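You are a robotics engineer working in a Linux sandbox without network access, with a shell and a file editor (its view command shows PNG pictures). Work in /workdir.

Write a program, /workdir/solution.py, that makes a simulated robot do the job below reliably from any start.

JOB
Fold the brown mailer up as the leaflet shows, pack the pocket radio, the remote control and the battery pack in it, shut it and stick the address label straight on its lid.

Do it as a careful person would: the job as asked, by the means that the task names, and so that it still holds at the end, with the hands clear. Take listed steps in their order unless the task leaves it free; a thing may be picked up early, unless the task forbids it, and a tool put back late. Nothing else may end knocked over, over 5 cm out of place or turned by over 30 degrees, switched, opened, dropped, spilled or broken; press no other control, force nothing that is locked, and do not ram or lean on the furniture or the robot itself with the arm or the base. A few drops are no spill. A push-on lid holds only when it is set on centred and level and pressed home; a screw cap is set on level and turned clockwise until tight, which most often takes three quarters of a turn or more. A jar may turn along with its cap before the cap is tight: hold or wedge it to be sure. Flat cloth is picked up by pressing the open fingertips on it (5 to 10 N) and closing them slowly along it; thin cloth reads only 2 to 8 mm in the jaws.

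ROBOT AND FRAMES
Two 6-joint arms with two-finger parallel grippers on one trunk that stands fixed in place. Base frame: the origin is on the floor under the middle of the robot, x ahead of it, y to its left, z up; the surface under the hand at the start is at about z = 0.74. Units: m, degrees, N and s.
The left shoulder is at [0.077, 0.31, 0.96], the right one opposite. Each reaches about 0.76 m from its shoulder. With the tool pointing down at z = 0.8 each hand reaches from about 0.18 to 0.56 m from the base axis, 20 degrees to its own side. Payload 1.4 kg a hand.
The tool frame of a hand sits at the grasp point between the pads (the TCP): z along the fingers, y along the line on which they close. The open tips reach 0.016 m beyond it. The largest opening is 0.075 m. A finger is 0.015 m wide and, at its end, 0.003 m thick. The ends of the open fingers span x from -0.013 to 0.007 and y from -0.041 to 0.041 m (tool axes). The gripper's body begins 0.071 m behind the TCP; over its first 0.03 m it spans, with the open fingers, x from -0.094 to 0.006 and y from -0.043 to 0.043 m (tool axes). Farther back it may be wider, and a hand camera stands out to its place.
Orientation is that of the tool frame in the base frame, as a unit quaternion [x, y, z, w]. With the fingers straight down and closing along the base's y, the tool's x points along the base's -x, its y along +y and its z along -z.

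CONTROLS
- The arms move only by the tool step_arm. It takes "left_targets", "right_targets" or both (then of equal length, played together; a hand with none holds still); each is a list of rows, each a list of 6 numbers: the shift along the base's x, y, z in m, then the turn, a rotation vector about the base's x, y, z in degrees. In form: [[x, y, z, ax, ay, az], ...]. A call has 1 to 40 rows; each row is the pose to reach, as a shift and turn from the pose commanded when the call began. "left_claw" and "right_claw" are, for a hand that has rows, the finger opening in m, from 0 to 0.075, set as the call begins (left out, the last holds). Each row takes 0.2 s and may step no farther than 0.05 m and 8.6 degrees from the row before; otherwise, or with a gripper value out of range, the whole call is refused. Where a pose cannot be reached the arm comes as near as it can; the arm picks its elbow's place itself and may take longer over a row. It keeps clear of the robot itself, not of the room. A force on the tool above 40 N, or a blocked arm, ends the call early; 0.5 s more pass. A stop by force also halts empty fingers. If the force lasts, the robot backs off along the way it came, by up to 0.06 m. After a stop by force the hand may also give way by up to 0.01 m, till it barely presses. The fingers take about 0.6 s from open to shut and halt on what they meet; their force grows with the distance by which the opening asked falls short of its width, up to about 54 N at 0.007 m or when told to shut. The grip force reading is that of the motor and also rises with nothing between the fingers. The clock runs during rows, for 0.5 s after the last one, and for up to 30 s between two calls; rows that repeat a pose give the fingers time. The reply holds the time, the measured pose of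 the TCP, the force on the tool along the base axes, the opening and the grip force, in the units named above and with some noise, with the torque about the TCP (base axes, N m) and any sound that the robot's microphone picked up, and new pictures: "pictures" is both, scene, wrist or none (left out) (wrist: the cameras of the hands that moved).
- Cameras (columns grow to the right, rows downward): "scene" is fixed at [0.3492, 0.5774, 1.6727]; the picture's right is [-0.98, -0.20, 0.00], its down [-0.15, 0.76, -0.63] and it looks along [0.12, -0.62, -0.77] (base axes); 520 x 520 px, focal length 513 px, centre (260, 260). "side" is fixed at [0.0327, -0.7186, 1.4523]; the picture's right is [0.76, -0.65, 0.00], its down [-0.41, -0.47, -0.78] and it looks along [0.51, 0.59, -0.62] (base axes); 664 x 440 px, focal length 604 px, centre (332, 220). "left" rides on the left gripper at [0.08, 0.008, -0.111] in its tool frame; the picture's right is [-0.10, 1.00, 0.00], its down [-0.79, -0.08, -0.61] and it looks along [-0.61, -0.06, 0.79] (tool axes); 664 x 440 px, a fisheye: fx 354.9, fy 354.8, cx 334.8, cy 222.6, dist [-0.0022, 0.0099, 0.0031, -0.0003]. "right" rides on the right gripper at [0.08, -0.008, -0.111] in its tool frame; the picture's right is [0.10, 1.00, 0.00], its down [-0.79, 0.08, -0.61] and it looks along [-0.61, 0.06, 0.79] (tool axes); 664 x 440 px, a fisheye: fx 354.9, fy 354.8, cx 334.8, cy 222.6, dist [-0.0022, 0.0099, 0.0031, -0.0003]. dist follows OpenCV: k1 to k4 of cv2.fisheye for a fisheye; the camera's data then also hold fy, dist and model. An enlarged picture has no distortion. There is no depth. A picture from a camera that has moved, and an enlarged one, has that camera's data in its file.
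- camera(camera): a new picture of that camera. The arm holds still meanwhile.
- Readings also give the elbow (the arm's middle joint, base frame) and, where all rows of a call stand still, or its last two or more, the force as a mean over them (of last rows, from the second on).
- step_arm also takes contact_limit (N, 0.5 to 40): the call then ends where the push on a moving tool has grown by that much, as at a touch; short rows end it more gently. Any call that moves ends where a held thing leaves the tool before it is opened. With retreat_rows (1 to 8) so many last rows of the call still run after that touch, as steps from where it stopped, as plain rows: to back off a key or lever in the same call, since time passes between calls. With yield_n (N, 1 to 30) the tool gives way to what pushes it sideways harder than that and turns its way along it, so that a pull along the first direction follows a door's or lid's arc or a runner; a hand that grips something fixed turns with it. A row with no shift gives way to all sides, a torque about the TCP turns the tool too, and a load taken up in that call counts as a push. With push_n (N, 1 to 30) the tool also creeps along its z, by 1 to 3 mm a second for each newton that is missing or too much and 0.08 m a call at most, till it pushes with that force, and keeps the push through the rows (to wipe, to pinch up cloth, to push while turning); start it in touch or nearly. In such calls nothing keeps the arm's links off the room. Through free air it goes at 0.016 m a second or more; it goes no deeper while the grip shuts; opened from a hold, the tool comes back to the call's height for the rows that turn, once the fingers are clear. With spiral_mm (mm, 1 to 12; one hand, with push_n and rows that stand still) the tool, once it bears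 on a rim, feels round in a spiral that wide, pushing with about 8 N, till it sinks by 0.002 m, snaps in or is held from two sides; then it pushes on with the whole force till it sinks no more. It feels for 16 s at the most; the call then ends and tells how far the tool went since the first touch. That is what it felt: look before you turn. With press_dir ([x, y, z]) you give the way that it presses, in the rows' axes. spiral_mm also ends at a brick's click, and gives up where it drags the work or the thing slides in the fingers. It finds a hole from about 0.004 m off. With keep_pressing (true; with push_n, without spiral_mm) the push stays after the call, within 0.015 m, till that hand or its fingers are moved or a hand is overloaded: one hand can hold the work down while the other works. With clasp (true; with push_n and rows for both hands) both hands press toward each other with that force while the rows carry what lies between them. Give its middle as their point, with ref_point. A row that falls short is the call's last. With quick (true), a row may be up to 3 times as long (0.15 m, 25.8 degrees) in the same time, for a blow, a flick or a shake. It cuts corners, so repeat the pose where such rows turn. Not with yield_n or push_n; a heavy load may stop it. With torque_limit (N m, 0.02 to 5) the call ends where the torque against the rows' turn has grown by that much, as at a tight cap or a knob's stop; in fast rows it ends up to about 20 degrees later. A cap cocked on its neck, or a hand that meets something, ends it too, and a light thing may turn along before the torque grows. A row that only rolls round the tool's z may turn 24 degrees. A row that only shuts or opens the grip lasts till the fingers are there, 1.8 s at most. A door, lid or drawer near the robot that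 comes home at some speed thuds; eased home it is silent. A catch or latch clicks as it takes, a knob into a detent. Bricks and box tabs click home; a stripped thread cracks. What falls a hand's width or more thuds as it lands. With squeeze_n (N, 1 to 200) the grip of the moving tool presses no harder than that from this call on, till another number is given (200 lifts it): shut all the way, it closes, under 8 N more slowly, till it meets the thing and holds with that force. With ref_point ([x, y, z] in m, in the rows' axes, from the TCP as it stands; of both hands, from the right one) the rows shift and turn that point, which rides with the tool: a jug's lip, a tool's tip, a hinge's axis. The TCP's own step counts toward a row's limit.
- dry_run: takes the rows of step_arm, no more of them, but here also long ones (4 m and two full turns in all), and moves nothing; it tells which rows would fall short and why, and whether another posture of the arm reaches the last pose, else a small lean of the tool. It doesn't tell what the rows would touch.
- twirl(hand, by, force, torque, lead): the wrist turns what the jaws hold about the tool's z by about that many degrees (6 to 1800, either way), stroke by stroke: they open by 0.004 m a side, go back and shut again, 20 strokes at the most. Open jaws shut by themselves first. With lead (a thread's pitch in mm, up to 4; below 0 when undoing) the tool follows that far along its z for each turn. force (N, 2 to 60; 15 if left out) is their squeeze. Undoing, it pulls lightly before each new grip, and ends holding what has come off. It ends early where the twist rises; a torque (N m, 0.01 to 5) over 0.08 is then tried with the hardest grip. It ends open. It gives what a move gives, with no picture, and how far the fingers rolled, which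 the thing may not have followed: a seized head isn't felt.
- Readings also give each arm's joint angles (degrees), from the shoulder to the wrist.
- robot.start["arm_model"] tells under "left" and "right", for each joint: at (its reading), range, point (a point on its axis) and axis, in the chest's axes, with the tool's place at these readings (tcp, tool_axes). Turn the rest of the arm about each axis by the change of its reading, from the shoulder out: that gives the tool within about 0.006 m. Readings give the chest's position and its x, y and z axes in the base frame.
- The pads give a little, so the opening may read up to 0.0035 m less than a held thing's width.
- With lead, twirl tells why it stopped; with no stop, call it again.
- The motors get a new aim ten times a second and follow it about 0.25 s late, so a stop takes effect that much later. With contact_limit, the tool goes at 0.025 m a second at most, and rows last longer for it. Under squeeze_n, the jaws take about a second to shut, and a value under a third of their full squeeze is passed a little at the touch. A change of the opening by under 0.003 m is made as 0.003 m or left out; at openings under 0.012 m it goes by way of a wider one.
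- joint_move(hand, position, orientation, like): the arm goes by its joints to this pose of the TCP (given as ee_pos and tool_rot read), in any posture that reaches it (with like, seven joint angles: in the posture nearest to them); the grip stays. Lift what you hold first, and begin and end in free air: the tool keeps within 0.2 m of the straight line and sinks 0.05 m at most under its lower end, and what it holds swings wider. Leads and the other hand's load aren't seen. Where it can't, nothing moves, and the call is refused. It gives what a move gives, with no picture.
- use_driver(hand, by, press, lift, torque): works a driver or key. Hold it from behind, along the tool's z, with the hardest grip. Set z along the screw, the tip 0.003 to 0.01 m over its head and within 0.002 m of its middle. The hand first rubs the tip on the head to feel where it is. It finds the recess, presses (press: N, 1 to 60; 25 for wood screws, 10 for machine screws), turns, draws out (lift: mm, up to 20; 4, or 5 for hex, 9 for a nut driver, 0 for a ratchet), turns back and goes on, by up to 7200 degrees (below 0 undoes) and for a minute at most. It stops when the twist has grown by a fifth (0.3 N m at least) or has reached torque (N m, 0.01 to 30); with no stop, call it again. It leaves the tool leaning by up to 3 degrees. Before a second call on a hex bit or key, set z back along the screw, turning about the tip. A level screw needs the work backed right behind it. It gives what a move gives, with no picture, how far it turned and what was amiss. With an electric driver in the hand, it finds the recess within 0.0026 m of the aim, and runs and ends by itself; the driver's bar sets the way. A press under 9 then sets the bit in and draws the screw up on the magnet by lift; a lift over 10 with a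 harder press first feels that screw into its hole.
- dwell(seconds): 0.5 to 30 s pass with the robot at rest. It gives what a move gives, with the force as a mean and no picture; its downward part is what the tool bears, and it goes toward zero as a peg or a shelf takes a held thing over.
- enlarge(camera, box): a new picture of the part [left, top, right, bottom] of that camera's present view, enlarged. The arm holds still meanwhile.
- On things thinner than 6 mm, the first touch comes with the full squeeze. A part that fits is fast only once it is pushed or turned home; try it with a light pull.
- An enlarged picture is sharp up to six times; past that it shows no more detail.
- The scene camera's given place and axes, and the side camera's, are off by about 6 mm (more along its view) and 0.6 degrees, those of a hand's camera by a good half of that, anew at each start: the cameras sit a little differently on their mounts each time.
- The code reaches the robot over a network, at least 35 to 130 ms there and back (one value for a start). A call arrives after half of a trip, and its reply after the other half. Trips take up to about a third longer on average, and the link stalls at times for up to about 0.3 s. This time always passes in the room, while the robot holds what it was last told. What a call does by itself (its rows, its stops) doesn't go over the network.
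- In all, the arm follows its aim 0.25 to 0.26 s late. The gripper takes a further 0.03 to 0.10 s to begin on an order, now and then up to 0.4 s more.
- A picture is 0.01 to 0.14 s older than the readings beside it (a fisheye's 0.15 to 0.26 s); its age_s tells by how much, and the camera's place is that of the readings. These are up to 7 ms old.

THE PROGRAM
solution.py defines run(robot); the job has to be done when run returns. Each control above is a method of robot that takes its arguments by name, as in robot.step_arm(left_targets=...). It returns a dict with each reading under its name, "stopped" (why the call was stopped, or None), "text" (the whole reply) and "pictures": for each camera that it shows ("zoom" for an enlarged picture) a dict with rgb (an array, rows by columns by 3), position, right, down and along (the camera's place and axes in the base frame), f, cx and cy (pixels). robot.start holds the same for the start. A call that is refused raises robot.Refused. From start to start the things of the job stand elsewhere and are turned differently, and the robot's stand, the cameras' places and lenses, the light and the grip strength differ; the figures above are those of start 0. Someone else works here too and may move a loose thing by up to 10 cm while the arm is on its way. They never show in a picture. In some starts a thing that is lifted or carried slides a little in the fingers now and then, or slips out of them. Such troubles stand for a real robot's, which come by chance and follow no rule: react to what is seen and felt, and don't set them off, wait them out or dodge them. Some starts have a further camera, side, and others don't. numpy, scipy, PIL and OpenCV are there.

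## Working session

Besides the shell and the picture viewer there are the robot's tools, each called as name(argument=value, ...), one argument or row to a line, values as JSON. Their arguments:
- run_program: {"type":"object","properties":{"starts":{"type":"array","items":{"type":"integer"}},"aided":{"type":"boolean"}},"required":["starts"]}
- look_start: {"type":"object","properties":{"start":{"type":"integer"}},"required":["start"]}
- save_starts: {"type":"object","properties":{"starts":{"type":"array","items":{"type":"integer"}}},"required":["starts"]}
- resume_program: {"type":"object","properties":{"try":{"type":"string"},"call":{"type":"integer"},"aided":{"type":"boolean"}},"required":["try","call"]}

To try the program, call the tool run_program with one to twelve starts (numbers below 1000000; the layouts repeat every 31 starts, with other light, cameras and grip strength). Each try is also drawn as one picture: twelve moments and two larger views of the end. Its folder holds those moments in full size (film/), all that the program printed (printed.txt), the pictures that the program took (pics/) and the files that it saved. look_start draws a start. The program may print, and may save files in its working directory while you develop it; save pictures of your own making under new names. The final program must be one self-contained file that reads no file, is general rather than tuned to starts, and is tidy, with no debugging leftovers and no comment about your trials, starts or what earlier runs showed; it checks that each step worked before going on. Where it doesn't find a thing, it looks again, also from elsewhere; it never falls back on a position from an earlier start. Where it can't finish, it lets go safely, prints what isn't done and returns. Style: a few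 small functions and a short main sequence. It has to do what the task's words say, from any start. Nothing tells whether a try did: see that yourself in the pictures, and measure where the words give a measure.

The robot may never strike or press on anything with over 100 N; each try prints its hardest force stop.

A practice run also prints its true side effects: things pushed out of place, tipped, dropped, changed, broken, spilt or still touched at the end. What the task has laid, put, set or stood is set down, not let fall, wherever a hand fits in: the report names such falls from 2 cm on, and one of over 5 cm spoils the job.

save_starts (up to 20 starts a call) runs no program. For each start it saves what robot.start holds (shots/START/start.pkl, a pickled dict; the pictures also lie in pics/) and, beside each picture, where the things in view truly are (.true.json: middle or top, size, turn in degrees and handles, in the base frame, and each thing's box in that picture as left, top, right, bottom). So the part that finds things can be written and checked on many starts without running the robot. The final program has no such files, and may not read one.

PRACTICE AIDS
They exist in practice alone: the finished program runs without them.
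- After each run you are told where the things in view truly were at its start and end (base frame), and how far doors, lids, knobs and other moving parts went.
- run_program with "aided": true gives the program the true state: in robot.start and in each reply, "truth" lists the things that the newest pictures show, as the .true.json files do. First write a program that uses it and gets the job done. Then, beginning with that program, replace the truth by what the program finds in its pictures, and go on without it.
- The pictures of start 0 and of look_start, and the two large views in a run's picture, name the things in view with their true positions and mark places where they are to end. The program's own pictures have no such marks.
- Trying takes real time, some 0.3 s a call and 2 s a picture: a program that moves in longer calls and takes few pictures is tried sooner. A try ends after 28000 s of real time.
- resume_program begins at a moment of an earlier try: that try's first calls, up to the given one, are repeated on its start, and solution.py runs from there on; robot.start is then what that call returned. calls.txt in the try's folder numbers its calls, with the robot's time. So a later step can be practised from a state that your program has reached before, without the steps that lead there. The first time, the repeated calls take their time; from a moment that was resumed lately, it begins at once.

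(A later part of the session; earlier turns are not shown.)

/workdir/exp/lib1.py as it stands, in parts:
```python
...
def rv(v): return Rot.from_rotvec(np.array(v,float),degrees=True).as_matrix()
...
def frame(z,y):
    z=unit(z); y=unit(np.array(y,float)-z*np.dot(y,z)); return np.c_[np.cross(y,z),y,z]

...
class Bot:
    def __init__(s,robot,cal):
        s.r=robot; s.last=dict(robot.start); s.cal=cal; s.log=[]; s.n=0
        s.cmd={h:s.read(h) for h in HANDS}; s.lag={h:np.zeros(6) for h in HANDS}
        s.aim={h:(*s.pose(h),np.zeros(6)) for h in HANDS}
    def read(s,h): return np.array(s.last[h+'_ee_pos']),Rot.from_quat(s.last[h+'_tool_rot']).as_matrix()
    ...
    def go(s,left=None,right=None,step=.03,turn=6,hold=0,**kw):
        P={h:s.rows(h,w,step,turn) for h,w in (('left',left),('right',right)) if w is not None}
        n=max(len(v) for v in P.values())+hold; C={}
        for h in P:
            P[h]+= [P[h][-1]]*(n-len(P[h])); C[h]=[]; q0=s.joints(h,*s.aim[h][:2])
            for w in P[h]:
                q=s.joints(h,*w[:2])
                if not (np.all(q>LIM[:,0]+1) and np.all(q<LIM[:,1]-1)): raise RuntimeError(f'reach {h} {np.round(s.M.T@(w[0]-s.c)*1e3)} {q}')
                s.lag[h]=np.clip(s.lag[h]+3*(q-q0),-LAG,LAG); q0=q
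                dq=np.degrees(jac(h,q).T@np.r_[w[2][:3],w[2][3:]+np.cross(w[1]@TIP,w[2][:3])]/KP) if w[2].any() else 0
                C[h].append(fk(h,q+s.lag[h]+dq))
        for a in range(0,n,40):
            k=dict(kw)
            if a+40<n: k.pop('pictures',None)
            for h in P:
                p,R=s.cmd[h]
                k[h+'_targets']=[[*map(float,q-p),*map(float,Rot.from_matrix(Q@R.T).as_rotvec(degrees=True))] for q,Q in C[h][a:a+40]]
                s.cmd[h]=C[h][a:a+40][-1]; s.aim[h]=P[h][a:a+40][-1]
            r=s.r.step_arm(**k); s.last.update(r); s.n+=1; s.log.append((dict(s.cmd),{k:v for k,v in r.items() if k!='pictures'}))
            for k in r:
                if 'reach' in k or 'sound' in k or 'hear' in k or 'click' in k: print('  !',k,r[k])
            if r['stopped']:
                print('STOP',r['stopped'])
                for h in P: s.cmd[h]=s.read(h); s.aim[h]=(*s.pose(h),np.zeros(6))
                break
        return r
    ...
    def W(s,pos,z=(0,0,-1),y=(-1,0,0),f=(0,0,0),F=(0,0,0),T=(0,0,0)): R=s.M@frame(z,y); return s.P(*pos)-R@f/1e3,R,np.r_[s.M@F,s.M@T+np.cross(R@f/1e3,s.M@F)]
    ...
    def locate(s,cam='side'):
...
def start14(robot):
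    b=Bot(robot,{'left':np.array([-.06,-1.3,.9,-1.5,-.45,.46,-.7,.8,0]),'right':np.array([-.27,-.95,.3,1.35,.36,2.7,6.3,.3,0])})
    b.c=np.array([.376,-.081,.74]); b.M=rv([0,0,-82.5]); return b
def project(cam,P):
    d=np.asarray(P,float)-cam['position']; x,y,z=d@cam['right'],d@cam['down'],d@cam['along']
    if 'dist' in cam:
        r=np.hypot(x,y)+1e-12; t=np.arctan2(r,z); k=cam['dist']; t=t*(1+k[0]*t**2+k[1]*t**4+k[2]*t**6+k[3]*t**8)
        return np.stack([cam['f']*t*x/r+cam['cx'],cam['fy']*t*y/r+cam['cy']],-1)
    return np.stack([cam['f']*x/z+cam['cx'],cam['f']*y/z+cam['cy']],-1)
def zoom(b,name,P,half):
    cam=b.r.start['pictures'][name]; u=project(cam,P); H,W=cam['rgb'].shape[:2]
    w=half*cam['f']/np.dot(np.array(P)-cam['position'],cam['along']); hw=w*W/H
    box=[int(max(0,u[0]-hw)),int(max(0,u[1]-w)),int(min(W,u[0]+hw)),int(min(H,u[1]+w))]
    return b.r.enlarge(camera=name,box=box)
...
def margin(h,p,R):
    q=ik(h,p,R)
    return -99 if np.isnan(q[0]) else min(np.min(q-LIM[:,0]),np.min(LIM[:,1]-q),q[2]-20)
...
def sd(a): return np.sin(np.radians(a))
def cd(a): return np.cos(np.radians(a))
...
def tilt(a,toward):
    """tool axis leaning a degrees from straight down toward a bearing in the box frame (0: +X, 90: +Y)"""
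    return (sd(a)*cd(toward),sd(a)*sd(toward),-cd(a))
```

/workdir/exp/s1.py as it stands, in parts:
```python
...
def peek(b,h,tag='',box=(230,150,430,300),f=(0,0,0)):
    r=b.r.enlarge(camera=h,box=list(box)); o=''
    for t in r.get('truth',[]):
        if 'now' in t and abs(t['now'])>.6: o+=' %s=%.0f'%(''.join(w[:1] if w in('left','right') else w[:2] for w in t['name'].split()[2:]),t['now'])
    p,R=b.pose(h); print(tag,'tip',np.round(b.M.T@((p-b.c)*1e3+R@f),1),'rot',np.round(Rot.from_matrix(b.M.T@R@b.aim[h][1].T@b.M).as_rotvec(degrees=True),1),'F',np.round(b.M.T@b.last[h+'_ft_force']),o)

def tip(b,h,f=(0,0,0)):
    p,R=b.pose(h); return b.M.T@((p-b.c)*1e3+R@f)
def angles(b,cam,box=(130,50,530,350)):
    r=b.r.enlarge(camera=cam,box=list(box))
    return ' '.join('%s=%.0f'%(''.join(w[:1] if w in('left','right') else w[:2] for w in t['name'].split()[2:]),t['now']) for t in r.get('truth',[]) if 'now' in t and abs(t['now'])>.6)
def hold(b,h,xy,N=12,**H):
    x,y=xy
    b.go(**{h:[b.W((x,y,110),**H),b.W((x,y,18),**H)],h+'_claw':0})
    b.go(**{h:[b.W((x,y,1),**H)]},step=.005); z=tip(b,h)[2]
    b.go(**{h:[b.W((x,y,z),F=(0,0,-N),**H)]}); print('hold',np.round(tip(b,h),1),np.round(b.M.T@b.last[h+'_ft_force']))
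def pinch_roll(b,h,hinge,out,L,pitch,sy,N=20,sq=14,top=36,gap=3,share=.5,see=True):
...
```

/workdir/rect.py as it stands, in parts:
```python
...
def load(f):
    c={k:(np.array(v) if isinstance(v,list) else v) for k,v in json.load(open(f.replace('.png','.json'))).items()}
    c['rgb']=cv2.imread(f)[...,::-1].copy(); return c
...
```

run_program(
  starts=[14],
)

```text
start 14: the program ran to its end; ended at 41 s after 701 calls; force stops 0; side effects: none; picture: runs/025_start14/film.png
truly, at the start (base frame, m): brown mailer middle [0.376, -0.081, 0.741], turned -82.0 degrees; pocket radio middle [0.334, 0.216, 0.748], turned -82.0 degrees; brown mailer inside top [0.38, -0.08, 0.743], turned -82.0 degrees; remote control middle [0.462, 0.275, 0.748], turned -116.0 degrees; battery pack middle [0.545, 0.192, 0.748], turned -96.0 degrees; address label middle [0.449, -0.428, 0.815], turned -71.0 degrees; brown mailer front wall middle [0.289, -0.093, 0.741], turned to 0.0 degrees (shut 90.0, open 0.0); brown mailer right front ear middle [0.306, -0.21, 0.741], turned to -0.0 degrees (shut 90.0, open 0.0); brown mailer right outer wall middle [0.393, -0.212, 0.741], turned to -0.0 degrees (shut 90.0, open 0.0); brown mailer left front ear middle [0.274, 0.025, 0.741], turned to -0.0 degrees (shut 90.0, open 0.0); brown mailer right wall top middle [0.398, -0.249, 0.741], turned to 0.0 degrees (shut 90.0, open 0.0); brown mailer back wall middle [0.463, -0.069, 0.741], turned to -0.0 degrees (shut 90.0, open 0.0); brown mailer left outer wall middle [0.358, 0.05, 0.741], turned to -0.0 degrees (shut 90.0, open 0.0); brown mailer right back ear middle [0.477, -0.187, 0.741], turned to 0.0 degrees (shut 90.0, open 0.0); brown mailer right inner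 wall middle [0.403, -0.286, 0.741], turned to 0.0 degrees (shut 90.0, open 0.0); brown mailer left wall top middle [0.353, 0.087, 0.741], turned to 0.0 degrees (shut 90.0, open 0.0)
truly, at the end (base frame, m): brown mailer middle [0.376, -0.081, 0.741], turned -82.0 degrees; pocket radio middle [0.334, 0.216, 0.748], turned -82.0 degrees; brown mailer inside top [0.38, -0.08, 0.743], turned -82.0 degrees; remote control middle [0.462, 0.275, 0.748], turned -116.0 degrees; battery pack middle [0.545, 0.192, 0.748], turned -96.0 degrees; address label middle [0.449, -0.428, 0.815], turned -71.0 degrees; brown mailer front wall middle [0.289, -0.093, 0.741], turned to 0.0 degrees (shut 90.0, open 0.0); brown mailer right front ear middle [0.306, -0.21, 0.741], turned to -0.0 degrees (shut 90.0, open 0.0); brown mailer right outer wall middle [0.393, -0.212, 0.741], turned to -0.0 degrees (shut 90.0, open 0.0); brown mailer left front ear middle [0.274, 0.025, 0.741], turned to -0.0 degrees (shut 90.0, open 0.0); brown mailer right wall top middle [0.398, -0.249, 0.741], turned to 0.0 degrees (shut 90.0, open 0.0); brown mailer back wall middle [0.463, -0.069, 0.741], turned to -0.0 degrees (shut 90.0, open 0.0); brown mailer left outer wall middle [0.358, 0.05, 0.741], turned to -0.0 degrees (shut 90.0, open 0.0); brown mailer right back ear middle [0.477, -0.187, 0.741], turned to 0.0 degrees (shut 90.0, open 0.0); brown mailer right inner wall middle [0.403, -0.286, 0.741], turned to 0.0 degrees (shut 90.0, open 0.0); brown mailer left wall top middle [0.353, 0.087, 0.741], turned to 0.0 degrees (shut 90.0, open 0.0)
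truly, parts that move: brown mailer front wall turns from 90 (shut) to 0 (open) degrees: 0 at the start, 0 to 0 on the way, 0 at the end; brown mailer right front ear turns from 90 (shut) to 0 (open) degrees: -0 at the start, -0 to -0 on the way, -0 at the end; brown mailer right outer wall turns from 90 (shut) to 0 (open) degrees: -0 at the start, -0 to -0 on the way, -0 at the end; brown mailer left front ear turns from 90 (shut) to 0 (open) degrees: -0 at the start, -0 to -0 on the way, -0 at the end; brown mailer right wall top turns from 90 (shut) to 0 (open) degrees: 0 at the start, 0 to 0 on the way, 0 at the end; brown mailer back wall turns from 90 (shut) to 0 (open) degrees: -0 at the start, -0 to -0 on the way, -0 at the end; brown mailer left outer wall turns from 90 (shut) to 0 (open) degrees: -0 at the start, -0 to -0 on the way, -0 at the end; brown mailer right back ear turns from 90 (shut) to 0 (open) degrees: 0 at the start, 0 to 0 on the way, 0 at the end
right hand would fall short: row 4 (row 4: the arm would meet the robot's body; short by 0.025 m and 7.0 degrees; no clear posture reaches the last pose from here; it does with the tool turned by [-6.0, 28.0, 7.0] degrees about the base axes)
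right hand would fall short: row 4 (row 4: the arm would meet the robot's body; short by 0.04 m and 14.0 degrees; no clear posture reaches the last pose from here)
right hand would fall short: row 4 (row 4: the arm would meet the robot's body; short by 0.013 m and 2.0 degrees; no clear posture reaches the last pose from here; it does with the tool turned by [-1.0, 13.0, -8.0] degrees about the base axes)
```

```bash
cd /workdir; cat > /tmp/q.py <<'E'
exec(open('/workdir/exp/lib1.py').read())
O=pickle.load(open('runs/025_start14/probe.pkl','rb'))
import collections
print(O[5][3].keys())
print(collections.Counter(('body' in o[3]['text'],'short' in o[3]['text']) for o in O))
print([o[3]['text'][:200] for o in O if 'body' not in o[3]['text']][:2])
def pts(p,R,q):
    c=[[0,0,.016],[.08,-.008,-.12],[-.0444,0,-.1662],[-.0444,0,-.11]]+[[x,y,z] for x in(-.097,.006) for y in(-.048,.048) for z in(-.085,-.06)]
    P=p+np.array(c)@R.T
    Rr=rv([0,0,q[0]]); a=np.array([.06,-.3,.96])+Rr@[.02,0,0]; L=[]
    for an,l in ((q[1],.264),(q[2]-13.76,.2522)):
        Rr=Rr@rv([0,an,0]); a=a+Rr[:,2]*l; L.append(a)
    return np.r_[P,L]
import matplotlib; matplotlib.use('Agg'); import matplotlib.pyplot as plt
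fig,ax=plt.subplots(2,3,figsize=(15,8))
for o in O:
    P=pts(*o[:3]); bad='body' in o[3]['text']
    if not bad:
        for a,S in zip(ax.T,(P[[0,*range(4,12)]],P[[1]],P[[2,3,13]])):
            a[0].plot(S[:,0],S[:,2],'g.',ms=2); a[1].plot(S[:,1],S[:,0],'g.',ms=2)
    else:
        for a,S in zip(ax.T,(P[[0,*range(4,12)]],P[[1]],P[[2,3,13]])):
            S=S[[np.argmin(S[:,0])]]; a[0].plot(S[:,0],S[:,2],'r.',ms=2); a[1].plot(S[:,1],S[:,0],'r.',ms=2)
for a in ax.ravel(): a.grid()
plt.tight_layout(); plt.savefig('v/a.png',dpi=80)
E
python3 /tmp/q.py
```

```text
dict_keys(['stopped', 'text', 'right hand would fall short'])
Counter({(True, True): 414, (False, False): 282, (False, True): 4})
['every row is in reach', 'every row is in reach']Traceback (most recent call last):
  File "/tmp/q.py", line 14, in <module>
    import matplotlib; matplotlib.use('Agg'); import matplotlib.pyplot as plt
    ^^^^^^^^^^^^^^^^^
ModuleNotFoundError: No module named 'matplotlib'
```

```bash
cd /workdir; python3 - <<'E'
s=open('/tmp/q.py').read(); s=s[:s.index('import matplotlib')]
s+='''
P=np.array([pts(*o[:3]) for o in O]); bad=np.array(['body' in o[3]['text'] for o in O])
names=['tip','cam','J5','cyl']+['b%d'%i for i in range(8)]+['elbow','J4']
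for i,n in enumerate(names):
    o=''
    for z0,z1 in ((.7,.82),(.82,.87),(.87,.91),(.91,.95),(.95,1.0),(1.0,1.1)):
        m=(~bad)&(P[:,i,2]>z0)&(P[:,i,2]<=z1); o+=' %.3f'%P[m,i,0].min() if m.any() else '   -  '
    print(n.ljust(5),o)
from scipy.optimize import differential_evolution
def score(x,show=False):
    xf,zt,rc,r5,rcy,rb,r4=x
    d=np.hypot(np.maximum(P[...,0]-xf,0),np.maximum(P[...,2]-zt,0))+np.minimum(np.maximum(P[...,0]-xf,P[...,2]-zt),0)
    r=np.r_[0,rc,r5,rcy,[rb]*8,0,r4]; c=(d-r).min(1)
    if show: 
        for k in np.where((c<0)!=bad)[0][:14]: print(bad[k],round(c[k],3),names[(d-r)[k].argmin()],P[k,[0,1,2,13]].round(2).tolist())
    return np.mean(1/(1+np.exp(np.where(bad,-c,c)/.002)))
r=differential_evolution(score,[(.05,.22),(.8,1.1),(0,.06),(0,.08),(0,.08),(0,.04),(0,.08)],seed=1,maxiter=100); print(r.x,r.fun); score(r.x,True)
'''
exec(s)
E
```

```text
dict_keys(['stopped', 'text', 'right hand would fall short'])
Counter({(True, True): 414, (False, False): 282, (False, True): 4})
['every row is in reach', 'every row is in reach']
tip    0.144 0.172   -     -     -     -  
cam    0.185 0.169 0.107 0.106 0.143 0.247
J5       -   0.200 0.188 0.153 0.134 0.188
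cyl    0.211 0.229 0.176 0.147 0.188   -  
b0     0.137 0.169 0.088 0.133 0.147   -  
b1     0.147 0.157 0.087 0.133 0.192   -  
b2     0.162 0.139 0.101 0.129 0.126   -  
b3     0.167 0.130 0.101 0.121 0.176   -  
b4     0.186 0.170 0.173 0.177   -     -  
b5     0.185 0.175 0.175 0.175   -     -  
b6     0.176 0.178 0.161 0.152 0.204   -  
b7     0.181 0.180 0.160 0.156   -     -  
elbow    -     -     -     -     -   0.149
J4       -     -   0.189 0.191 0.149 0.127
[0.1756 0.8776 0.     0.0163 0.0402 0.     0.0003] 0.07218188908140605
True 0.018 tip [[0.19, -0.37, 0.82], [0.23, -0.25, 0.91], [0.28, -0.36, 0.98], [0.31, -0.36, 1.05]]
True 0.008 b7 [[0.19, -0.13, 0.79], [0.28, -0.22, 0.89], [0.24, -0.13, 0.97], [0.25, -0.12, 1.05]]
False -0.0 b5 [[0.22, -0.39, 0.8], [0.17, -0.33, 0.94], [0.24, -0.43, 0.98], [0.24, -0.43, 1.06]]
False -0.007 tip [[0.17, -0.02, 0.76], [0.21, -0.03, 0.91], [0.33, 0.01, 0.86], [0.36, 0.04, 0.92]]
False -0.009 b3 [[0.22, -0.25, 0.81], [0.26, -0.29, 0.96], [0.23, -0.17, 0.98], [0.24, -0.15, 1.05]]
True 0.002 b7 [[0.2, 0.01, 0.79], [0.22, -0.06, 0.93], [0.26, 0.06, 0.96], [0.27, 0.07, 1.04]]
False -0.011 b3 [[0.25, -0.02, 0.85], [0.27, -0.04, 1.0], [0.13, -0.05, 0.99], [0.13, -0.07, 1.06]]
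True 0.003 b7 [[0.2, -0.16, 0.76], [0.27, -0.3, 0.79], [0.24, -0.25, 0.92], [0.26, -0.25, 0.99]]
True 0.014 tip [[0.19, -0.08, 0.82], [0.22, -0.16, 0.96], [0.31, -0.06, 0.97], [0.33, -0.05, 1.03]]
False -0.019 b0 [[0.3, -0.37, 0.81], [0.25, -0.34, 0.96], [0.16, -0.43, 0.92], [0.15, -0.41, 1.0]]
True 0.014 tip [[0.19, -0.07, 0.84], [0.26, -0.13, 0.97], [0.23, -0.01, 1.02], [0.23, 0.01, 1.09]]
False -0.017 b1 [[0.28, 0.1, 0.84], [0.3, 0.12, 0.99], [0.16, 0.11, 0.98], [0.16, 0.1, 1.06]]
False -0.007 b0 [[0.29, -0.36, 0.77], [0.31, -0.29, 0.91], [0.22, -0.39, 0.94], [0.21, -0.38, 1.01]]
False -0.002 b3 [[0.23, -0.28, 0.81], [0.33, -0.28, 0.93], [0.27, -0.16, 0.95], [0.31, -0.14, 1.01]]
```

```bash
cd /workdir; cat > /tmp/q.py <<'E'
exec(open('/workdir/exp/lib1.py').read())
O=pickle.load(open('runs/025_start14/probe.pkl','rb'))
G={'tip':[[0,s*40,16] for s in(1,-1)]+[[x,s*y,z] for s in(1,-1) for x,y,z in((5,42,-10),(5,50,-35),(5,59,-55),(-24,40,0),(-43,40,-20),(-58,42,-35))],
 'heel':[[x,s*y,z] for s in(1,-1) for x,y,z in((-75,30,-45),(-93,20,-50))],
 'b+':[[6,y,z] for y in(-48,0,48) for z in(-85,-60)],'b-':[[-80,y,z] for y in(-48,0,48) for z in(-85,-60)],
 'cam':[[80,-8,-120]],'rod':[[55,-8,-120],[30,-8,-120]],'cyl':[[-44.4,0,z] for z in(-100,-130,-166)]}
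names=sum([[k]*len(v) for k,v in G.items()],[]); L=np.concatenate(list(G.values()))/1e3; gi=np.array([list(G).index(n) for n in names])
P=np.array([o[0]+L@o[1].T for o in O]); bad=np.array(['body' in o[3]['text'] for o in O])
from scipy.optimize import differential_evolution
def score(x,show=False):
    xf,zt,zb=x[:3]; a=P[...,0]-xf; c=np.maximum(P[...,2]-zt,zb-P[...,2])
    d=np.hypot(np.maximum(a,0),np.maximum(c,0))+np.minimum(np.maximum(a,c),0)-x[3:][gi]; c=d.min(1)
    if show:
        w=np.where((c<0)!=bad)[0]; print(len(w),'wrong')
        for k in w[np.argsort(-abs(c[w]))][:10]: print(bad[k],round(c[k],3),names[d[k].argmin()],P[k,d[k].argmin()].round(2),O[k][0].round(2),O[k][2].round())
    return np.mean(1/(1+np.exp(np.where(bad,-c,c)/.002)))
r=differential_evolution(score,[(.08,.2),(.78,.95),(.6,.88)]+[(-.01,.06)]*len(G),seed=1,maxiter=120); print(r.x,list(G),r.fun); score(r.x,True)
E
python3 /tmp/q.py
```

```text
[0.143  0.8492 0.8103 0.0247 0.0026 0.0248 0.0318 0.0318 0.0285 0.0514] ['tip', 'heel', 'b+', 'b-', 'cam', 'rod', 'cyl'] 0.03455081231368393
20 wrong
True 0.029 tip [ 0.2  -0.26  0.85] [ 0.21 -0.2   0.84] [ 10.  -7. 150.  32.  69.  17.]
True 0.028 tip [ 0.19 -0.33  0.86] [ 0.22 -0.3   0.86] [-11. -19. 149.  41.  86.  23.]
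False -0.026 tip [0.14 0.1  0.84] [0.19 0.07 0.82] [  77.   31.  103.   46.   90. -112.]
False -0.022 b- [0.15 0.04 0.83] [ 0.26 -0.02  0.8 ] [  74.   37.  109.   49.  119. -108.]
False -0.009 b- [ 0.17 -0.4   0.83] [ 0.29 -0.37  0.82] [-51.   3. 165.  -7.  55.  91.]
False -0.008 tip [ 0.16 -0.38  0.86] [ 0.2  -0.38  0.85] [ -5.  14. 132.  68.  98. -96.]
False -0.007 b- [ 0.15 -0.08  0.87] [ 0.24 -0.02  0.86] [  73.    5.  139.   18.  108. -111.]
True 0.007 cam [ 0.18 -0.13  0.85] [ 0.28 -0.18  0.75] [ 20.  14. 164. -23.  91.  77.]
True 0.006 tip [ 0.17 -0.38  0.81] [ 0.18 -0.34  0.77] [ -5.  10. 155.  20.  99.  -3.]
True 0.006 cam [ 0.18 -0.07  0.87] [ 0.31 -0.1   0.82] [ 52.  17. 128.  22. 127.  55.]
```

```bash
cd /workdir
python3 - <<'E'
s=open('exp/lib1.py').read()
s=s.replace("            for k in r:\n","            s.states.append((r['time_s'],pickle.dumps((s.cmd,s.lag,s.aim,s.c,s.M,{k:v for k,v in s.last.items() if k!='pictures'})))); pickle.dump(s.states,open('state.pkl','wb'))\n            for k in r:\n",1)
s=s.replace("s.log=[]; s.n=0","s.log=[]; s.n=0; s.states=[]")
s=s.replace("b.M=rv([0,0,-82.5]); return b","""b.M=rv([0,0,-82.5])
    if robot.start['time_s']>0:
        S=[x for x in pickle.load(open('/workdir/runs/%s_start14/state.pkl'%FROM,'rb')) if x[0]<=robot.start['time_s']+1e-3]
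        b.cmd,b.lag,b.aim,b.c,b.M,b.last=pickle.loads(S[-1][1]); b.states=S
    b.cams=pickle.load(open('/workdir/shots/14/start.pkl','rb'))['pictures']
    return b""").replace("cam=b.r.start['pictures'][name]","cam=b.cams[name]")
open('exp/lib1.py','w').write(s)
E
cat > exp/e5.py <<'E'
def run(robot):
    b=start14(robot); W=b.W
    for k in range(3):
        ok=pinch_roll(b,'right',(50,-54),(0,-1),67.5,-10,1,22,14,top=38,see=False); b.locate()
        if ok: break
    f=(0,25,0); R=rv([10,0,0])@frame((0,0,-1),(0,-1,0))@rv([0,-10,0]); H=dict(z=R[:,2],y=R[:,1],f=f)
    b.go(right=[W((50,-130,50),**H),W((50,-128,7),**H)],right_claw=.05)
    hold(b,'left',(-65,22),12,z=tilt(40,0),y=(0,1,0))
    arc=lambda t,r=56,d=2,X=50:(X,-54-r*cd(t)-d*sd(t),1.3+r*sd(t)-d*cd(t))
    b.go(right=[W((50,-119,7),F=(0,4,0),**H)],step=.005); peek(b,'right',f=f)
    b.go(right=[W((50,-54-67.5*cd(u)+2,67.5*sd(u)-10),F=(0,4,1),**H) for u in (20,25,30,35,40,45)],step=.005); peek(b,'right',f=f)
    t0=50
    for t in (70,90,110,125,140,155):
        b.go(right=[W(arc(u),F=(0,2.5*sd(u),2.5*cd(u)),**H) for u in np.arange(t0,t+1,5)],step=.008); peek(b,'right',t,f=f)
        t0=t-50
        b.go(right=[W(arc(u),**H) for u in np.arange(t,t0-1,-5)],step=.008,right_claw=.075); print('  rest',angles(b,'right'))
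        b.go(right=[W(arc(t0),**H)],right_claw=.05)
    robot.dwell(seconds=20); print('  later',angles(b,'right'))
E
./mk e5
```

```text
dry ok 50 calls
```

run_program(
  starts=[14],
  aided=true,
)

```text
start 14: the program ran to its end; ended at 119 s after 60 calls; force stops 0; side effects: ml box is still touched; picture: runs/026_start14/film.png
truly, at the start (base frame, m): brown mailer middle [0.376, -0.081, 0.741], turned -82.0 degrees; pocket radio middle [0.334, 0.216, 0.748], turned -82.0 degrees; brown mailer inside top [0.38, -0.08, 0.743], turned -82.0 degrees; remote control middle [0.462, 0.275, 0.748], turned -116.0 degrees; battery pack middle [0.545, 0.192, 0.748], turned -96.0 degrees; address label middle [0.449, -0.428, 0.815], turned -71.0 degrees; brown mailer front wall middle [0.289, -0.093, 0.741], turned to 0.0 degrees (shut 90.0, open 0.0); brown mailer right front ear middle [0.306, -0.21, 0.741], turned to -0.0 degrees (shut 90.0, open 0.0); brown mailer right outer wall middle [0.393, -0.212, 0.741], turned to -0.0 degrees (shut 90.0, open 0.0); brown mailer left front ear middle [0.274, 0.025, 0.741], turned to -0.0 degrees (shut 90.0, open 0.0); brown mailer right wall top middle [0.398, -0.249, 0.741], turned to 0.0 degrees (shut 90.0, open 0.0); brown mailer back wall middle [0.463, -0.069, 0.741], turned to -0.0 degrees (shut 90.0, open 0.0); brown mailer left outer wall middle [0.358, 0.05, 0.741], turned to -0.0 degrees (shut 90.0, open 0.0); brown mailer right back ear middle [0.477, -0.187, 0.741], turned to 0.0 degrees (shut 90.0, open 0.0); brown mailer right inner wall middle [0.403, -0.286, 0.741], turned to 0.0 degrees (shut 90.0, open 0.0); brown mailer left wall top middle [0.353, 0.087, 0.741], turned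 to 0.0 degrees (shut 90.0, open 0.0)
truly, at the end (base frame, m): brown mailer middle [0.381, -0.086, 0.741], turned -78.0 degrees; pocket radio middle [0.334, 0.216, 0.748], turned -82.0 degrees; brown mailer inside top [0.385, -0.085, 0.743], turned -78.0 degrees; remote control middle [0.462, 0.275, 0.748], turned -116.0 degrees; battery pack middle [0.545, 0.192, 0.748], turned -96.0 degrees; address label middle [0.449, -0.428, 0.815], turned -71.0 degrees; brown mailer left outer wall middle [0.353, 0.044, 0.742], turned to 0.0 degrees (shut 90.0, open 0.0); brown mailer left back ear middle [0.44, 0.049, 0.742], turned to 0.0 degrees (shut 90.0, open 0.0); brown mailer front wall middle [0.297, -0.104, 0.752], turned to 18.7 degrees (shut 90.0, open 0.0); brown mailer left wall top middle [0.345, 0.08, 0.742], turned to -0.0 degrees (shut 90.0, open 0.0); brown mailer back wall middle [0.467, -0.067, 0.741], turned to 0.0 degrees (shut 90.0, open 0.0); brown mailer right front ear middle [0.323, -0.22, 0.752], turned to 0.0 degrees (shut 90.0, open 0.0); brown mailer left front ear middle [0.273, 0.013, 0.752], turned to -0.0 degrees (shut 90.0, open 0.0); brown mailer right outer wall middle [0.409, -0.215, 0.742], turned to 0.0 degrees (shut 90.0, open 0.0); brown mailer left inner wall middle [0.337, 0.116, 0.742], turned to -0.0 degrees (shut 90.0, open 0.0); brown mailer right wall top middle [0.417, -0.252, 0.742], turned to -0.0 degrees (shut 90.0, open 0.0)
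truly, parts that move: brown mailer front wall turns from 90 (shut) to 0 (open) degrees: 0 at the start, 0 to 44.7 on the way, 18.7 at the end; brown mailer right front ear turns from 90 (shut) to 0 (open) degrees: -0 at the start, -0 to -0 on the way, 0 at the end; brown mailer right outer wall turns from 90 (shut) to 0 (open) degrees: -0 at the start, -0 to 0.1 on the way, 0 at the end; brown mailer left front ear turns from 90 (shut) to 0 (open) degrees: -0 at the start, -0 to -0 on the way, -0 at the end; brown mailer right wall top turns from 90 (shut) to 0 (open) degrees: 0 at the start, 0 to 0 on the way, -0 at the end; brown mailer back wall turns from 90 (shut) to 0 (open) degrees: -0 at the start, -0.2 to -0 on the way, 0 at the end; brown mailer left outer wall turns from 90 (shut) to 0 (open) degrees: -0 at the start, -0 to 0.1 on the way, 0 at the end; brown mailer right back ear turns from 90 (shut) to 0 (open) degrees: 0 at the start, 0 to 0 on the way, 0 at the end
(-10, 22, 14, 0.5) 4.5 2.7 70.0 10 66.10000000000001  38 52.900000000000006 
(-10, 22, 14, 0.5) 4.3 2.7 69.2 10 65.8  38 63.3 
hold [-64.4  22.5   5. ] [-2. -1. 11.]
 tip [  50.6 -113.1    9.2] rot [ 1.1 -0.3 -0.1] F [ 2. -5.  1.]  frwa=17
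 tip [ 46.1 -79.5  46.7] rot [ 3.5  0.5 -0. ] F [-0.  0. -1.]  frwa=18
70 tip [ 48.7 -61.6  58. ] rot [ 2.5  0.5 -0.2] F [ 0. -3.  1.]  frwa=18
  rest frwa=18
90 tip [ 49.2 -43.5  61.1] rot [ 2.5  0.4 -0. ] F [ 0. -3.  0.]  frwa=19
  rest frwa=19
110 tip [ 50.9 -26.9  57.3] rot [2.  0.1 0.3] F [ 1. -4.  0.]  frwa=19
  rest frwa=19
125 tip [ 50.5 -15.4  49.4] rot [ 1.4  0.1 -0.1] F [-0. -2.  1.]  frwa=19
  rest frwa=19
140 tip [51.3 -6.7 38. ] rot [ 1.1 -0.1 -0.1] F [-0. -2.  1.]  frwa=19
  rest frwa=19
155 tip [51.  -2.  25.3] rot [0.2 0.1 0. ] F [ 0. -1.  0.]  frwa=19
  rest frwa=19
  later frwa=19
```

```bash
cd /workdir; grep -n "" runs/026_start14/calls.txt | sed -n 18,28p | cut -c1-120; cat > exp/e5.py <<'E'
FROM='026'
def run(robot):
    b=start14(robot); W=b.W; b.locate()
    f=(0,25,0); R=rv([10,0,0])@frame((0,0,-1),(0,-1,0))@rv([0,-10,0]); H=dict(z=R[:,2],y=R[:,1],f=f)
    b.go(right=[W((30,-130,50),**H),W((30,-128,7),**H)],right_claw=.05)
    hold(b,'left',(-25,30),20,z=tilt(45,0),y=(0,1,0))
    b.go(right=[W((30,-112,8),**H)],step=.005); peek(b,'right',f=f)
    for y,z in ((-100,19),(-88,28),(-72,36)):
        b.go(right=[W((30,y,z),**H)],step=.005); peek(b,'right',f=f)
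    R=rv([10,0,0])@frame((0,0,-1),(0,-1,0))@rv([0,20,0]); H=dict(z=R[:,2],y=R[:,1],f=f)
    b.go(right=[W((30,-112,34),**H),W((72,-112,34),**H)]); print('  rest',angles(b,'right'))
    arc=lambda t,r=50,d=2,X=72:(X,-54-r*cd(t)-d*sd(t),1.3+r*sd(t)-d*cd(t))
    t0=50
    for t in (90,110,125,140,155):
        b.go(right=[W(arc(u),F=(0,2.5*sd(u),2.5*cd(u)),**H) for u in np.arange(t0,t+1,5)],step=.008); peek(b,'right',t,f=f)
        t0=t-55
        b.go(right=[W(arc(u),**H) for u in np.arange(t,t0-1,-5)],step=.008,right_claw=.075); print('  rest',angles(b,'right'))
        b.go(right=[W(arc(t0),**H)],right_claw=.05)
    robot.dwell(seconds=20); print('  later',angles(b,'right'))
E
./mk e5
```

```text
18:18 35.3 s step_arm
19:19 35.4 s enlarge
20:20 35.5 s enlarge
21:21 37.2 s step_arm
22:22 42.0 s step_arm
23:23 43.4 s step_arm
24:24 44.8 s step_arm
25:25 45.8 s step_arm
26:26 46.0 s enlarge
27:27 49.0 s step_arm
28:28 49.0 s enlarge
dry ok 43 calls
```

resume_program(
  try="runs/026_start14",
  call=18,
  aided=true,
)

```text
start 14: the program ran to its end; ended at 109 s after 43 calls; force stops 0; side effects: ml box is still touched; picture: runs/027_start14/film.png
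truly, at the start (base frame, m): brown mailer middle [0.376, -0.081, 0.741], turned -82.0 degrees; pocket radio middle [0.334, 0.216, 0.748], turned -82.0 degrees; brown mailer inside top [0.38, -0.08, 0.743], turned -82.0 degrees; remote control middle [0.462, 0.275, 0.748], turned -116.0 degrees; battery pack middle [0.545, 0.192, 0.748], turned -96.0 degrees; address label middle [0.449, -0.428, 0.815], turned -71.0 degrees; brown mailer front wall middle [0.289, -0.093, 0.741], turned to 0.0 degrees (shut 90.0, open 0.0); brown mailer right front ear middle [0.306, -0.21, 0.741], turned to -0.0 degrees (shut 90.0, open 0.0); brown mailer right outer wall middle [0.393, -0.212, 0.741], turned to -0.0 degrees (shut 90.0, open 0.0); brown mailer left front ear middle [0.274, 0.025, 0.741], turned to -0.0 degrees (shut 90.0, open 0.0); brown mailer right wall top middle [0.398, -0.249, 0.741], turned to 0.0 degrees (shut 90.0, open 0.0); brown mailer back wall middle [0.463, -0.069, 0.741], turned to -0.0 degrees (shut 90.0, open 0.0); brown mailer left outer wall middle [0.358, 0.05, 0.741], turned to -0.0 degrees (shut 90.0, open 0.0); brown mailer right back ear middle [0.477, -0.187, 0.741], turned to 0.0 degrees (shut 90.0, open 0.0); brown mailer right inner wall middle [0.403, -0.286, 0.741], turned to 0.0 degrees (shut 90.0, open 0.0); brown mailer left wall top middle [0.353, 0.087, 0.741], turned to 0.0 degrees (shut 90.0, open 0.0)
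truly, at the end (base frame, m): brown mailer middle [0.389, -0.086, 0.741], turned -76.0 degrees; pocket radio middle [0.334, 0.216, 0.748], turned -82.0 degrees; brown mailer inside top [0.392, -0.085, 0.743], turned -76.0 degrees; remote control middle [0.462, 0.275, 0.748], turned -116.0 degrees; battery pack middle [0.545, 0.192, 0.748], turned -96.0 degrees; address label middle [0.449, -0.428, 0.815], turned -71.0 degrees; brown mailer back wall middle [0.474, -0.065, 0.741], turned to 0.0 degrees (shut 90.0, open 0.0); brown mailer front wall middle [0.305, -0.106, 0.752], turned to 18.9 degrees (shut 90.0, open 0.0); brown mailer left outer wall middle [0.357, 0.043, 0.742], turned to 0.0 degrees (shut 90.0, open 0.0); brown mailer left back ear middle [0.445, 0.05, 0.742], turned to 0.0 degrees (shut 90.0, open 0.0); brown mailer right front ear middle [0.334, -0.221, 0.752], turned to 0.0 degrees (shut 90.0, open 0.0); brown mailer left front ear middle [0.278, 0.01, 0.752], turned to -0.0 degrees (shut 90.0, open 0.0); brown mailer left wall top middle [0.349, 0.079, 0.742], turned to -0.0 degrees (shut 90.0, open 0.0); brown mailer lid middle [0.558, -0.045, 0.741], turned to -0.0 degrees (shut 90.0, open 0.0); brown mailer right back ear middle [0.501, -0.181, 0.742], turned to 0.0 degrees (shut 90.0, open 0.0); brown mailer right outer wall middle [0.42, -0.215, 0.741], turned to 0.0 degrees (shut 90.0, open 0.0)
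truly, parts that move: brown mailer front wall turns from 90 (shut) to 0 (open) degrees: 0 at the start, 0 to 44.7 on the way, 18.9 at the end; brown mailer right front ear turns from 90 (shut) to 0 (open) degrees: -0 at the start, -0 to -0 on the way, 0 at the end; brown mailer right outer wall turns from 90 (shut) to 0 (open) degrees: -0 at the start, -0 to 0.2 on the way, 0 at the end; brown mailer left front ear turns from 90 (shut) to 0 (open) degrees: -0 at the start, -0 to -0 on the way, -0 at the end; brown mailer right wall top turns from 90 (shut) to 0 (open) degrees: 0 at the start, 0 to 0 on the way, -0 at the end; brown mailer back wall turns from 90 (shut) to 0 (open) degrees: -0 at the start, -0.2 to 0.1 on the way, 0 at the end; brown mailer left outer wall turns from 90 (shut) to 0 (open) degrees: -0 at the start, -0 to 0.1 on the way, 0 at the end; brown mailer right back ear turns from 90 (shut) to 0 (open) degrees: 0 at the start, 0 to 0 on the way, 0 at the end
hold [-22.9  31.8   2.7] [-1. -2. 15.]
 tip [  31.5 -116.4    6.9] rot [-1.2 -0.4  0. ] F [ 1. -2.  0.]  frwa=16
 tip [  32.  -112.8   16.5] rot [-2.7  0.   0.1] F [-0. -2. -2.]  frwa=24
 tip [  33.4 -107.6   24.3] rot [-4.2  0.1  0.1] F [-2. -3. -2.]  frwa=31
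 tip [  36.6 -100.7   29.9] rot [-5.7 -1.1 -0. ] F [ 2. -6.  1.]  frwa=37
  ! right hand out of reach, approached as far as the arm can row 5 (row 5: the arm would meet the other arm; short by 0.009 m and 6.0 degrees)
  rest frwa=19
  ! right hand out of reach, approached as far as the arm can row 1 (row 1: the arm would meet the other arm; short by 0.008 m and 1.0 degrees)
90 tip [  32.2 -107.8   34.9] rot [-1.   5.6  1.1] F [ 2. -2.  0.]  frwa=19
STOP stopped in row 10 (right hand): the arm was blocked (arm near the robot's body); the commanded pose is now the measured one
  rest frwa=19
  ! right hand out of reach, approached as far as the arm can row 3 (row 3: the arm would meet the other arm; short by 0.004 m and 0.0 degrees)
110 tip [ 70.6 -82.8  37.8] rot [ 1.5 -0.3  0.7] F [-2.  2. -2.]  frwa=19
  rest frwa=19
  ! right hand out of reach, approached as far as the arm can row 13 (row 13: the arm would meet the other arm; short by 0.004 m and 0.0 degrees)
125 tip [ 69.1 -79.2  43. ] rot [2.7 0.  0.6] F [ 2. -1.  1.]  frwa=19
  rest frwa=19
  ! right hand out of reach, approached as far as the arm can row 13 (row 13: the arm would meet the other arm; short by 0.004 m and 0.0 degrees)
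140 tip [ 69.1 -80.   41.9] rot [2.7 0.1 0.4] F [ 1. -2.  1.]  frwa=19
  rest frwa=19
  ! right hand out of reach, approached as far as the arm can row 13 (row 13: the arm would meet the other arm; short by 0.005 m and 0.0 degrees)
155 tip [ 70.7 -81.   43.8] rot [ 2.7 -0.3  0.8] F [ 2. -2. -1.]  frwa=19
  rest frwa=19
  later frwa=19
```

```bash
cd /workdir; cat > /tmp/q.py <<'E'
exec(open('/workdir/exp/lib1.py').read())
for cx,cy,yaw in ((.34,-.08,-90),(.38,-.08,-90),(.44,-.08,-90),(.38,0,-90),(.38,-.16,-90),(.38,-.08,-65),(.38,-.08,-115)):
  M=rv([0,0,yaw]); c=np.array([cx,cy,.74]); o=''
  for h,sy in (('right',1),('left',-1)):
    for X in (-60,60):
      for pitch in (-10,-28):
        best=-1
        for t in range(0,80,2):
            R=M@rv([-t,0,0])@frame((0,0,-1),(0,-sy,0))@rv([0,pitch,0]); p=c+M@[X,-50,2]/1e3-R@[0,-sy*.033,.016]
            if margin(h,p,R)<4: break
            best=t
        o+=' %s%d/%d:%2d'%(h[0],X,pitch,best)
  print(cx,cy,yaw,o)
E
python3 /tmp/q.py
```

```text
0.34 -0.08 -90  r-60/-10:46 r-60/-28:58 r60/-10:50 r60/-28:56 l-60/-10:42 l-60/-28:56 l60/-10:22 l60/-28:48
0.38 -0.08 -90  r-60/-10:40 r-60/-28:50 r60/-10:44 r60/-28:50 l-60/-10:36 l-60/-28:50 l60/-10:14 l60/-28:38
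0.44 -0.08 -90  r-60/-10:30 r-60/-28:40 r60/-10:36 r60/-28:42 l-60/-10:26 l-60/-28:40 l60/-10: 0 l60/-28:22
0.38 0 -90  r-60/-10:32 r-60/-28:48 r60/-10:42 r60/-28:50 l-60/-10:42 l-60/-28:50 l60/-10:32 l60/-28:48
0.38 -0.16 -90  r-60/-10:44 r-60/-28:50 r60/-10:46 r60/-28:48 l-60/-10:24 l-60/-28:44 l60/-10:-1 l60/-28:16
0.38 -0.08 -65  r-60/-10:36 r-60/-28:40 r60/-10:36 r60/-28:36 l-60/-10:58 l-60/-28:78 l60/-10:-1 l60/-28:68
0.38 -0.08 -115  r-60/-10:50 r-60/-28:70 r60/-10:60 r60/-28:70 l-60/-10:26 l-60/-28:30 l60/-10:18 l60/-28:28
```

```bash
cd /workdir
cat >> exp/s1.py <<'E'
def regrip(b,h,hinge,out,pitch,sy,th,top,N=18,sq=12):
    """wall rests at th; inner finger on the base, roll again"""
    W=b.W; out=np.array([*out,0.]); ax=np.cross(out,[0,0,1]); f=np.array([0,-sy*37.5,0]); up=np.array([0,0,1.])
    def H(t,f=f): R=rv(ax*t)@frame((0,0,-1),out*sy)@rv([0,pitch,0]); return dict(z=R[:,2],y=R[:,1],f=f)
    p=np.array([*hinge,0.])-out*(75-67.5*cd(th)-7)
    b.go(**{h:[W(p+up*70,**H(2)),W(p+up*16,**H(2))],h+'_claw':.075})
    b.go(**{h:[W(p+up*2,**H(2))]},step=.005); p=p+up*tip(b,h,f)[2]
    b.go(**{h:[W(p,F=(0,0,-N),**H(2))]})
    r=b.go(**{h:[W(p,F=(0,0,-N),**H(2,f*.9))]*2,h+'_claw':.05},squeeze_n=sq,hold=3); op=r[h+'_opening']*1e3; g=f*op/75; print('regrip',op,angles(b,h))
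    p=tip(b,h,g)
    r=b.go(**{h:[W(p,F=(0,0,-N),T=ax*.25,**H(u,g)) for u in np.linspace(2,top,int(top/3)+1)]},step=.006); print('  ',r[h+'_opening'],angles(b,h))
    b.go(**{h:[W(p,**H(top,g))],h+'_claw':.075},hold=2)
    b.go(**{h:[W(p+up*30+out*5,**H(top/2,g)),W(p+up*70,**H(0,g))]}); print('  rest',angles(b,h))
E
cat > exp/e5.py <<'E'
FROM='026'
def run(robot):
    b=start14(robot); W=b.W; b.locate(); h='right'
    regrip(b,h,(50,-54),(0,-1),-25,1,15,46); b.locate()
    def H(t,w): R=rv([-t,0,0])@frame((0,0,-1),(0,-1,0))@rv([0,-25,0]); return dict(z=R[:,2],y=R[:,1],f=(0,-w/2,0))
    p=np.array([50,-46,0.]); up=np.array([0,0,1.])
    b.go(right=[W(p+up*70,**H(4,75)),W(p+up*16,**H(4,75))]); b.go(right=[W(p+up*2,**H(4,75))],step=.005); p=p+up*tip(b,h,(0,-37.5,0))[2]
    b.go(right=[W(p,F=(0,0,-20),**H(4,75))])
    for w,t in ((62,4),(52,6),(42,8),(30,8),(18,8),(8,4),(0,0)):
        r=b.go(right=[W(p,F=(0,0,-20),**H(t,w))],right_claw=w/1e3,squeeze_n=25,hold=2); print(w,r['right_opening'],r['right_gripper_force'],np.round(tip(b,h,(0,-r['right_opening']*500,0))),angles(b,h))
    p=tip(b,h); b.locate(); print(np.round(tip(b,h)))
    p=tip(b,h)
    for t in (20,32,44):
        r=b.go(right=[W(p,F=(0,0,-10),T=(-.3,0,0),**H(t,0))],turn=3,squeeze_n=60); print(t,r['right_opening'],np.round(tip(b,h)),angles(b,h))
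        b.go(right=[W(p+up*2,**H(t-25,0))],turn=4); b.go(right=[W(p+up*2,**H(t-25,0))],right_claw=.04,hold=2); print('  rest',angles(b,h))
        b.go(right=[W(p+up*2,**H(t-25,0))],right_claw=0,hold=4)
    b.go(right=[W(p+up*2,**H(10,0))],right_claw=.05,hold=2); b.go(right=[W(p+up*90,**H(0,0))]); print('  rest',angles(b,h))
    robot.dwell(seconds=20); print('  later',angles(b,'right'))
E
./mk e5
```

```text
dry ok 56 calls
```

resume_program(
  try="runs/026_start14",
  call=18,
  aided=true,
)

```text
start 14: the program ran to its end; ended at 109 s after 56 calls; force stops 1, the hardest at 40 N; side effects: none; picture: runs/028_start14/film.png
truly, at the start (base frame, m): brown mailer middle [0.376, -0.081, 0.741], turned -82.0 degrees; pocket radio middle [0.334, 0.216, 0.748], turned -82.0 degrees; brown mailer inside top [0.38, -0.08, 0.743], turned -82.0 degrees; remote control middle [0.462, 0.275, 0.748], turned -116.0 degrees; battery pack middle [0.545, 0.192, 0.748], turned -96.0 degrees; address label middle [0.449, -0.428, 0.815], turned -71.0 degrees; brown mailer front wall middle [0.289, -0.093, 0.741], turned to 0.0 degrees (shut 90.0, open 0.0); brown mailer right front ear middle [0.306, -0.21, 0.741], turned to -0.0 degrees (shut 90.0, open 0.0); brown mailer right outer wall middle [0.393, -0.212, 0.741], turned to -0.0 degrees (shut 90.0, open 0.0); brown mailer left front ear middle [0.274, 0.025, 0.741], turned to -0.0 degrees (shut 90.0, open 0.0); brown mailer right wall top middle [0.398, -0.249, 0.741], turned to 0.0 degrees (shut 90.0, open 0.0); brown mailer back wall middle [0.463, -0.069, 0.741], turned to -0.0 degrees (shut 90.0, open 0.0); brown mailer left outer wall middle [0.358, 0.05, 0.741], turned to -0.0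 degrees (shut 90.0, open 0.0); brown mailer right back ear middle [0.477, -0.187, 0.741], turned to 0.0 degrees (shut 90.0, open 0.0); brown mailer right inner wall middle [0.403, -0.286, 0.741], turned to 0.0 degrees (shut 90.0, open 0.0); brown mailer left wall top middle [0.353, 0.087, 0.741], turned to 0.0 degrees (shut 90.0, open 0.0)
truly, at the end (base frame, m): brown mailer middle [0.336, -0.074, 0.742], turned -82.0 degrees; pocket radio middle [0.317, 0.228, 0.748], turned -101.0 degrees; brown mailer inside top [0.34, -0.073, 0.743], turned -82.0 degrees; remote control middle [0.462, 0.275, 0.748], turned -116.0 degrees; battery pack middle [0.545, 0.192, 0.748], turned -96.0 degrees; address label middle [0.449, -0.428, 0.815], turned -71.0 degrees; brown mailer right front ear middle [0.287, -0.201, 0.772], turned to -1.2 degrees (shut 90.0, open 0.0); brown mailer front wall middle [0.271, -0.083, 0.773], turned to 70.2 degrees (shut 90.0, open 0.0); brown mailer right outer wall middle [0.354, -0.205, 0.742], turned to -0.0 degrees (shut 90.0, open 0.0); brown mailer right wall top middle [0.359, -0.242, 0.742], turned to 0.0 degrees (shut 90.0, open 0.0); brown mailer right inner wall middle [0.364, -0.279, 0.742], turned to 0.0 degrees (shut 90.0, open 0.0); brown mailer right back ear middle [0.438, -0.18, 0.742], turned to 0.2 degrees (shut 90.0, open 0.0); brown mailer back wall middle [0.423, -0.062, 0.741], turned to 0.0 degrees (shut 90.0, open 0.0); brown mailer left front ear middle [0.255, 0.035, 0.772], turned to -1.1 degrees (shut 90.0, open 0.0); brown mailer left outer wall middle [0.318, 0.057, 0.742], turned to 0.0 degrees (shut 90.0, open 0.0); brown mailer right lid wing middle [0.523, -0.161, 0.742], turned to 0.1 degrees (shut 90.0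, open 0.0)
truly, parts that move: brown mailer front wall turns from 90 (shut) to 0 (open) degrees: 0 at the start, 0 to 137.8 on the way, 70.2 at the end; brown mailer right front ear turns from 90 (shut) to 0 (open) degrees: -0 at the start, -1.7 to -0 on the way, -1.2 at the end; brown mailer right outer wall turns from 90 (shut) to 0 (open) degrees: -0 at the start, -0.1 to 0.8 on the way, -0 at the end; brown mailer left front ear turns from 90 (shut) to 0 (open) degrees: -0 at the start, -1.7 to -0 on the way, -1.1 at the end; brown mailer right wall top turns from 90 (shut) to 0 (open) degrees: 0 at the start, -0.1 to 0 on the way, 0 at the end; brown mailer back wall turns from 90 (shut) to 0 (open) degrees: -0 at the start, -1.6 to 0.1 on the way, 0 at the end; brown mailer left outer wall turns from 90 (shut) to 0 (open) degrees: -0 at the start, -0 to 0.5 on the way, 0 at the end; brown mailer right back ear turns from 90 (shut) to 0 (open) degrees: 0 at the start, 0 to 0.2 on the way, 0.2 at the end
regrip 65.5 frwa=16
   0.0624 frwa=59
  rest frwa=24
62 0.0638 10.2 [ 52. -55.   5.] frwa=28
52 0.0605 21.4 [ 52. -56.   5.] frwa=32
42 0.0605 20.6 [ 52. -56.   6.] frwa=35
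30 0.0602 20.4 [ 52. -56.   6.] frwa=36
18 0.0602 20.5 [ 52. -55.   6.] frwa=38
8 0.0602 22.7 [ 51. -55.   6.] frwa=34
0 0.0602 22.3 [ 51. -56.   6.] frwa=31
[ 51. -86.  10.]
STOP stopped in row 1 (right hand): the force on the tool passed its limit at 40 N (the readings are from after the stop); the commanded pose is now the measured one
20 0.0582 [ 48. -86.  16.] frwa=26
  rest frwa=27
32 0.0025 [ 36. -14.  39.] frwa=105
  rest frwa=28 rouwa=1 bawa=-2
44 0.0028 [ 39. -85.  32.] rfrea=-2 frwa=138 lfrea=-2
  rest rfrea=-1 frwa=102 lfrea=-1
  rest rfrea=-1 frwa=70 lfrea=-1
  later rfrea=-1 frwa=70 lfrea=-1
```

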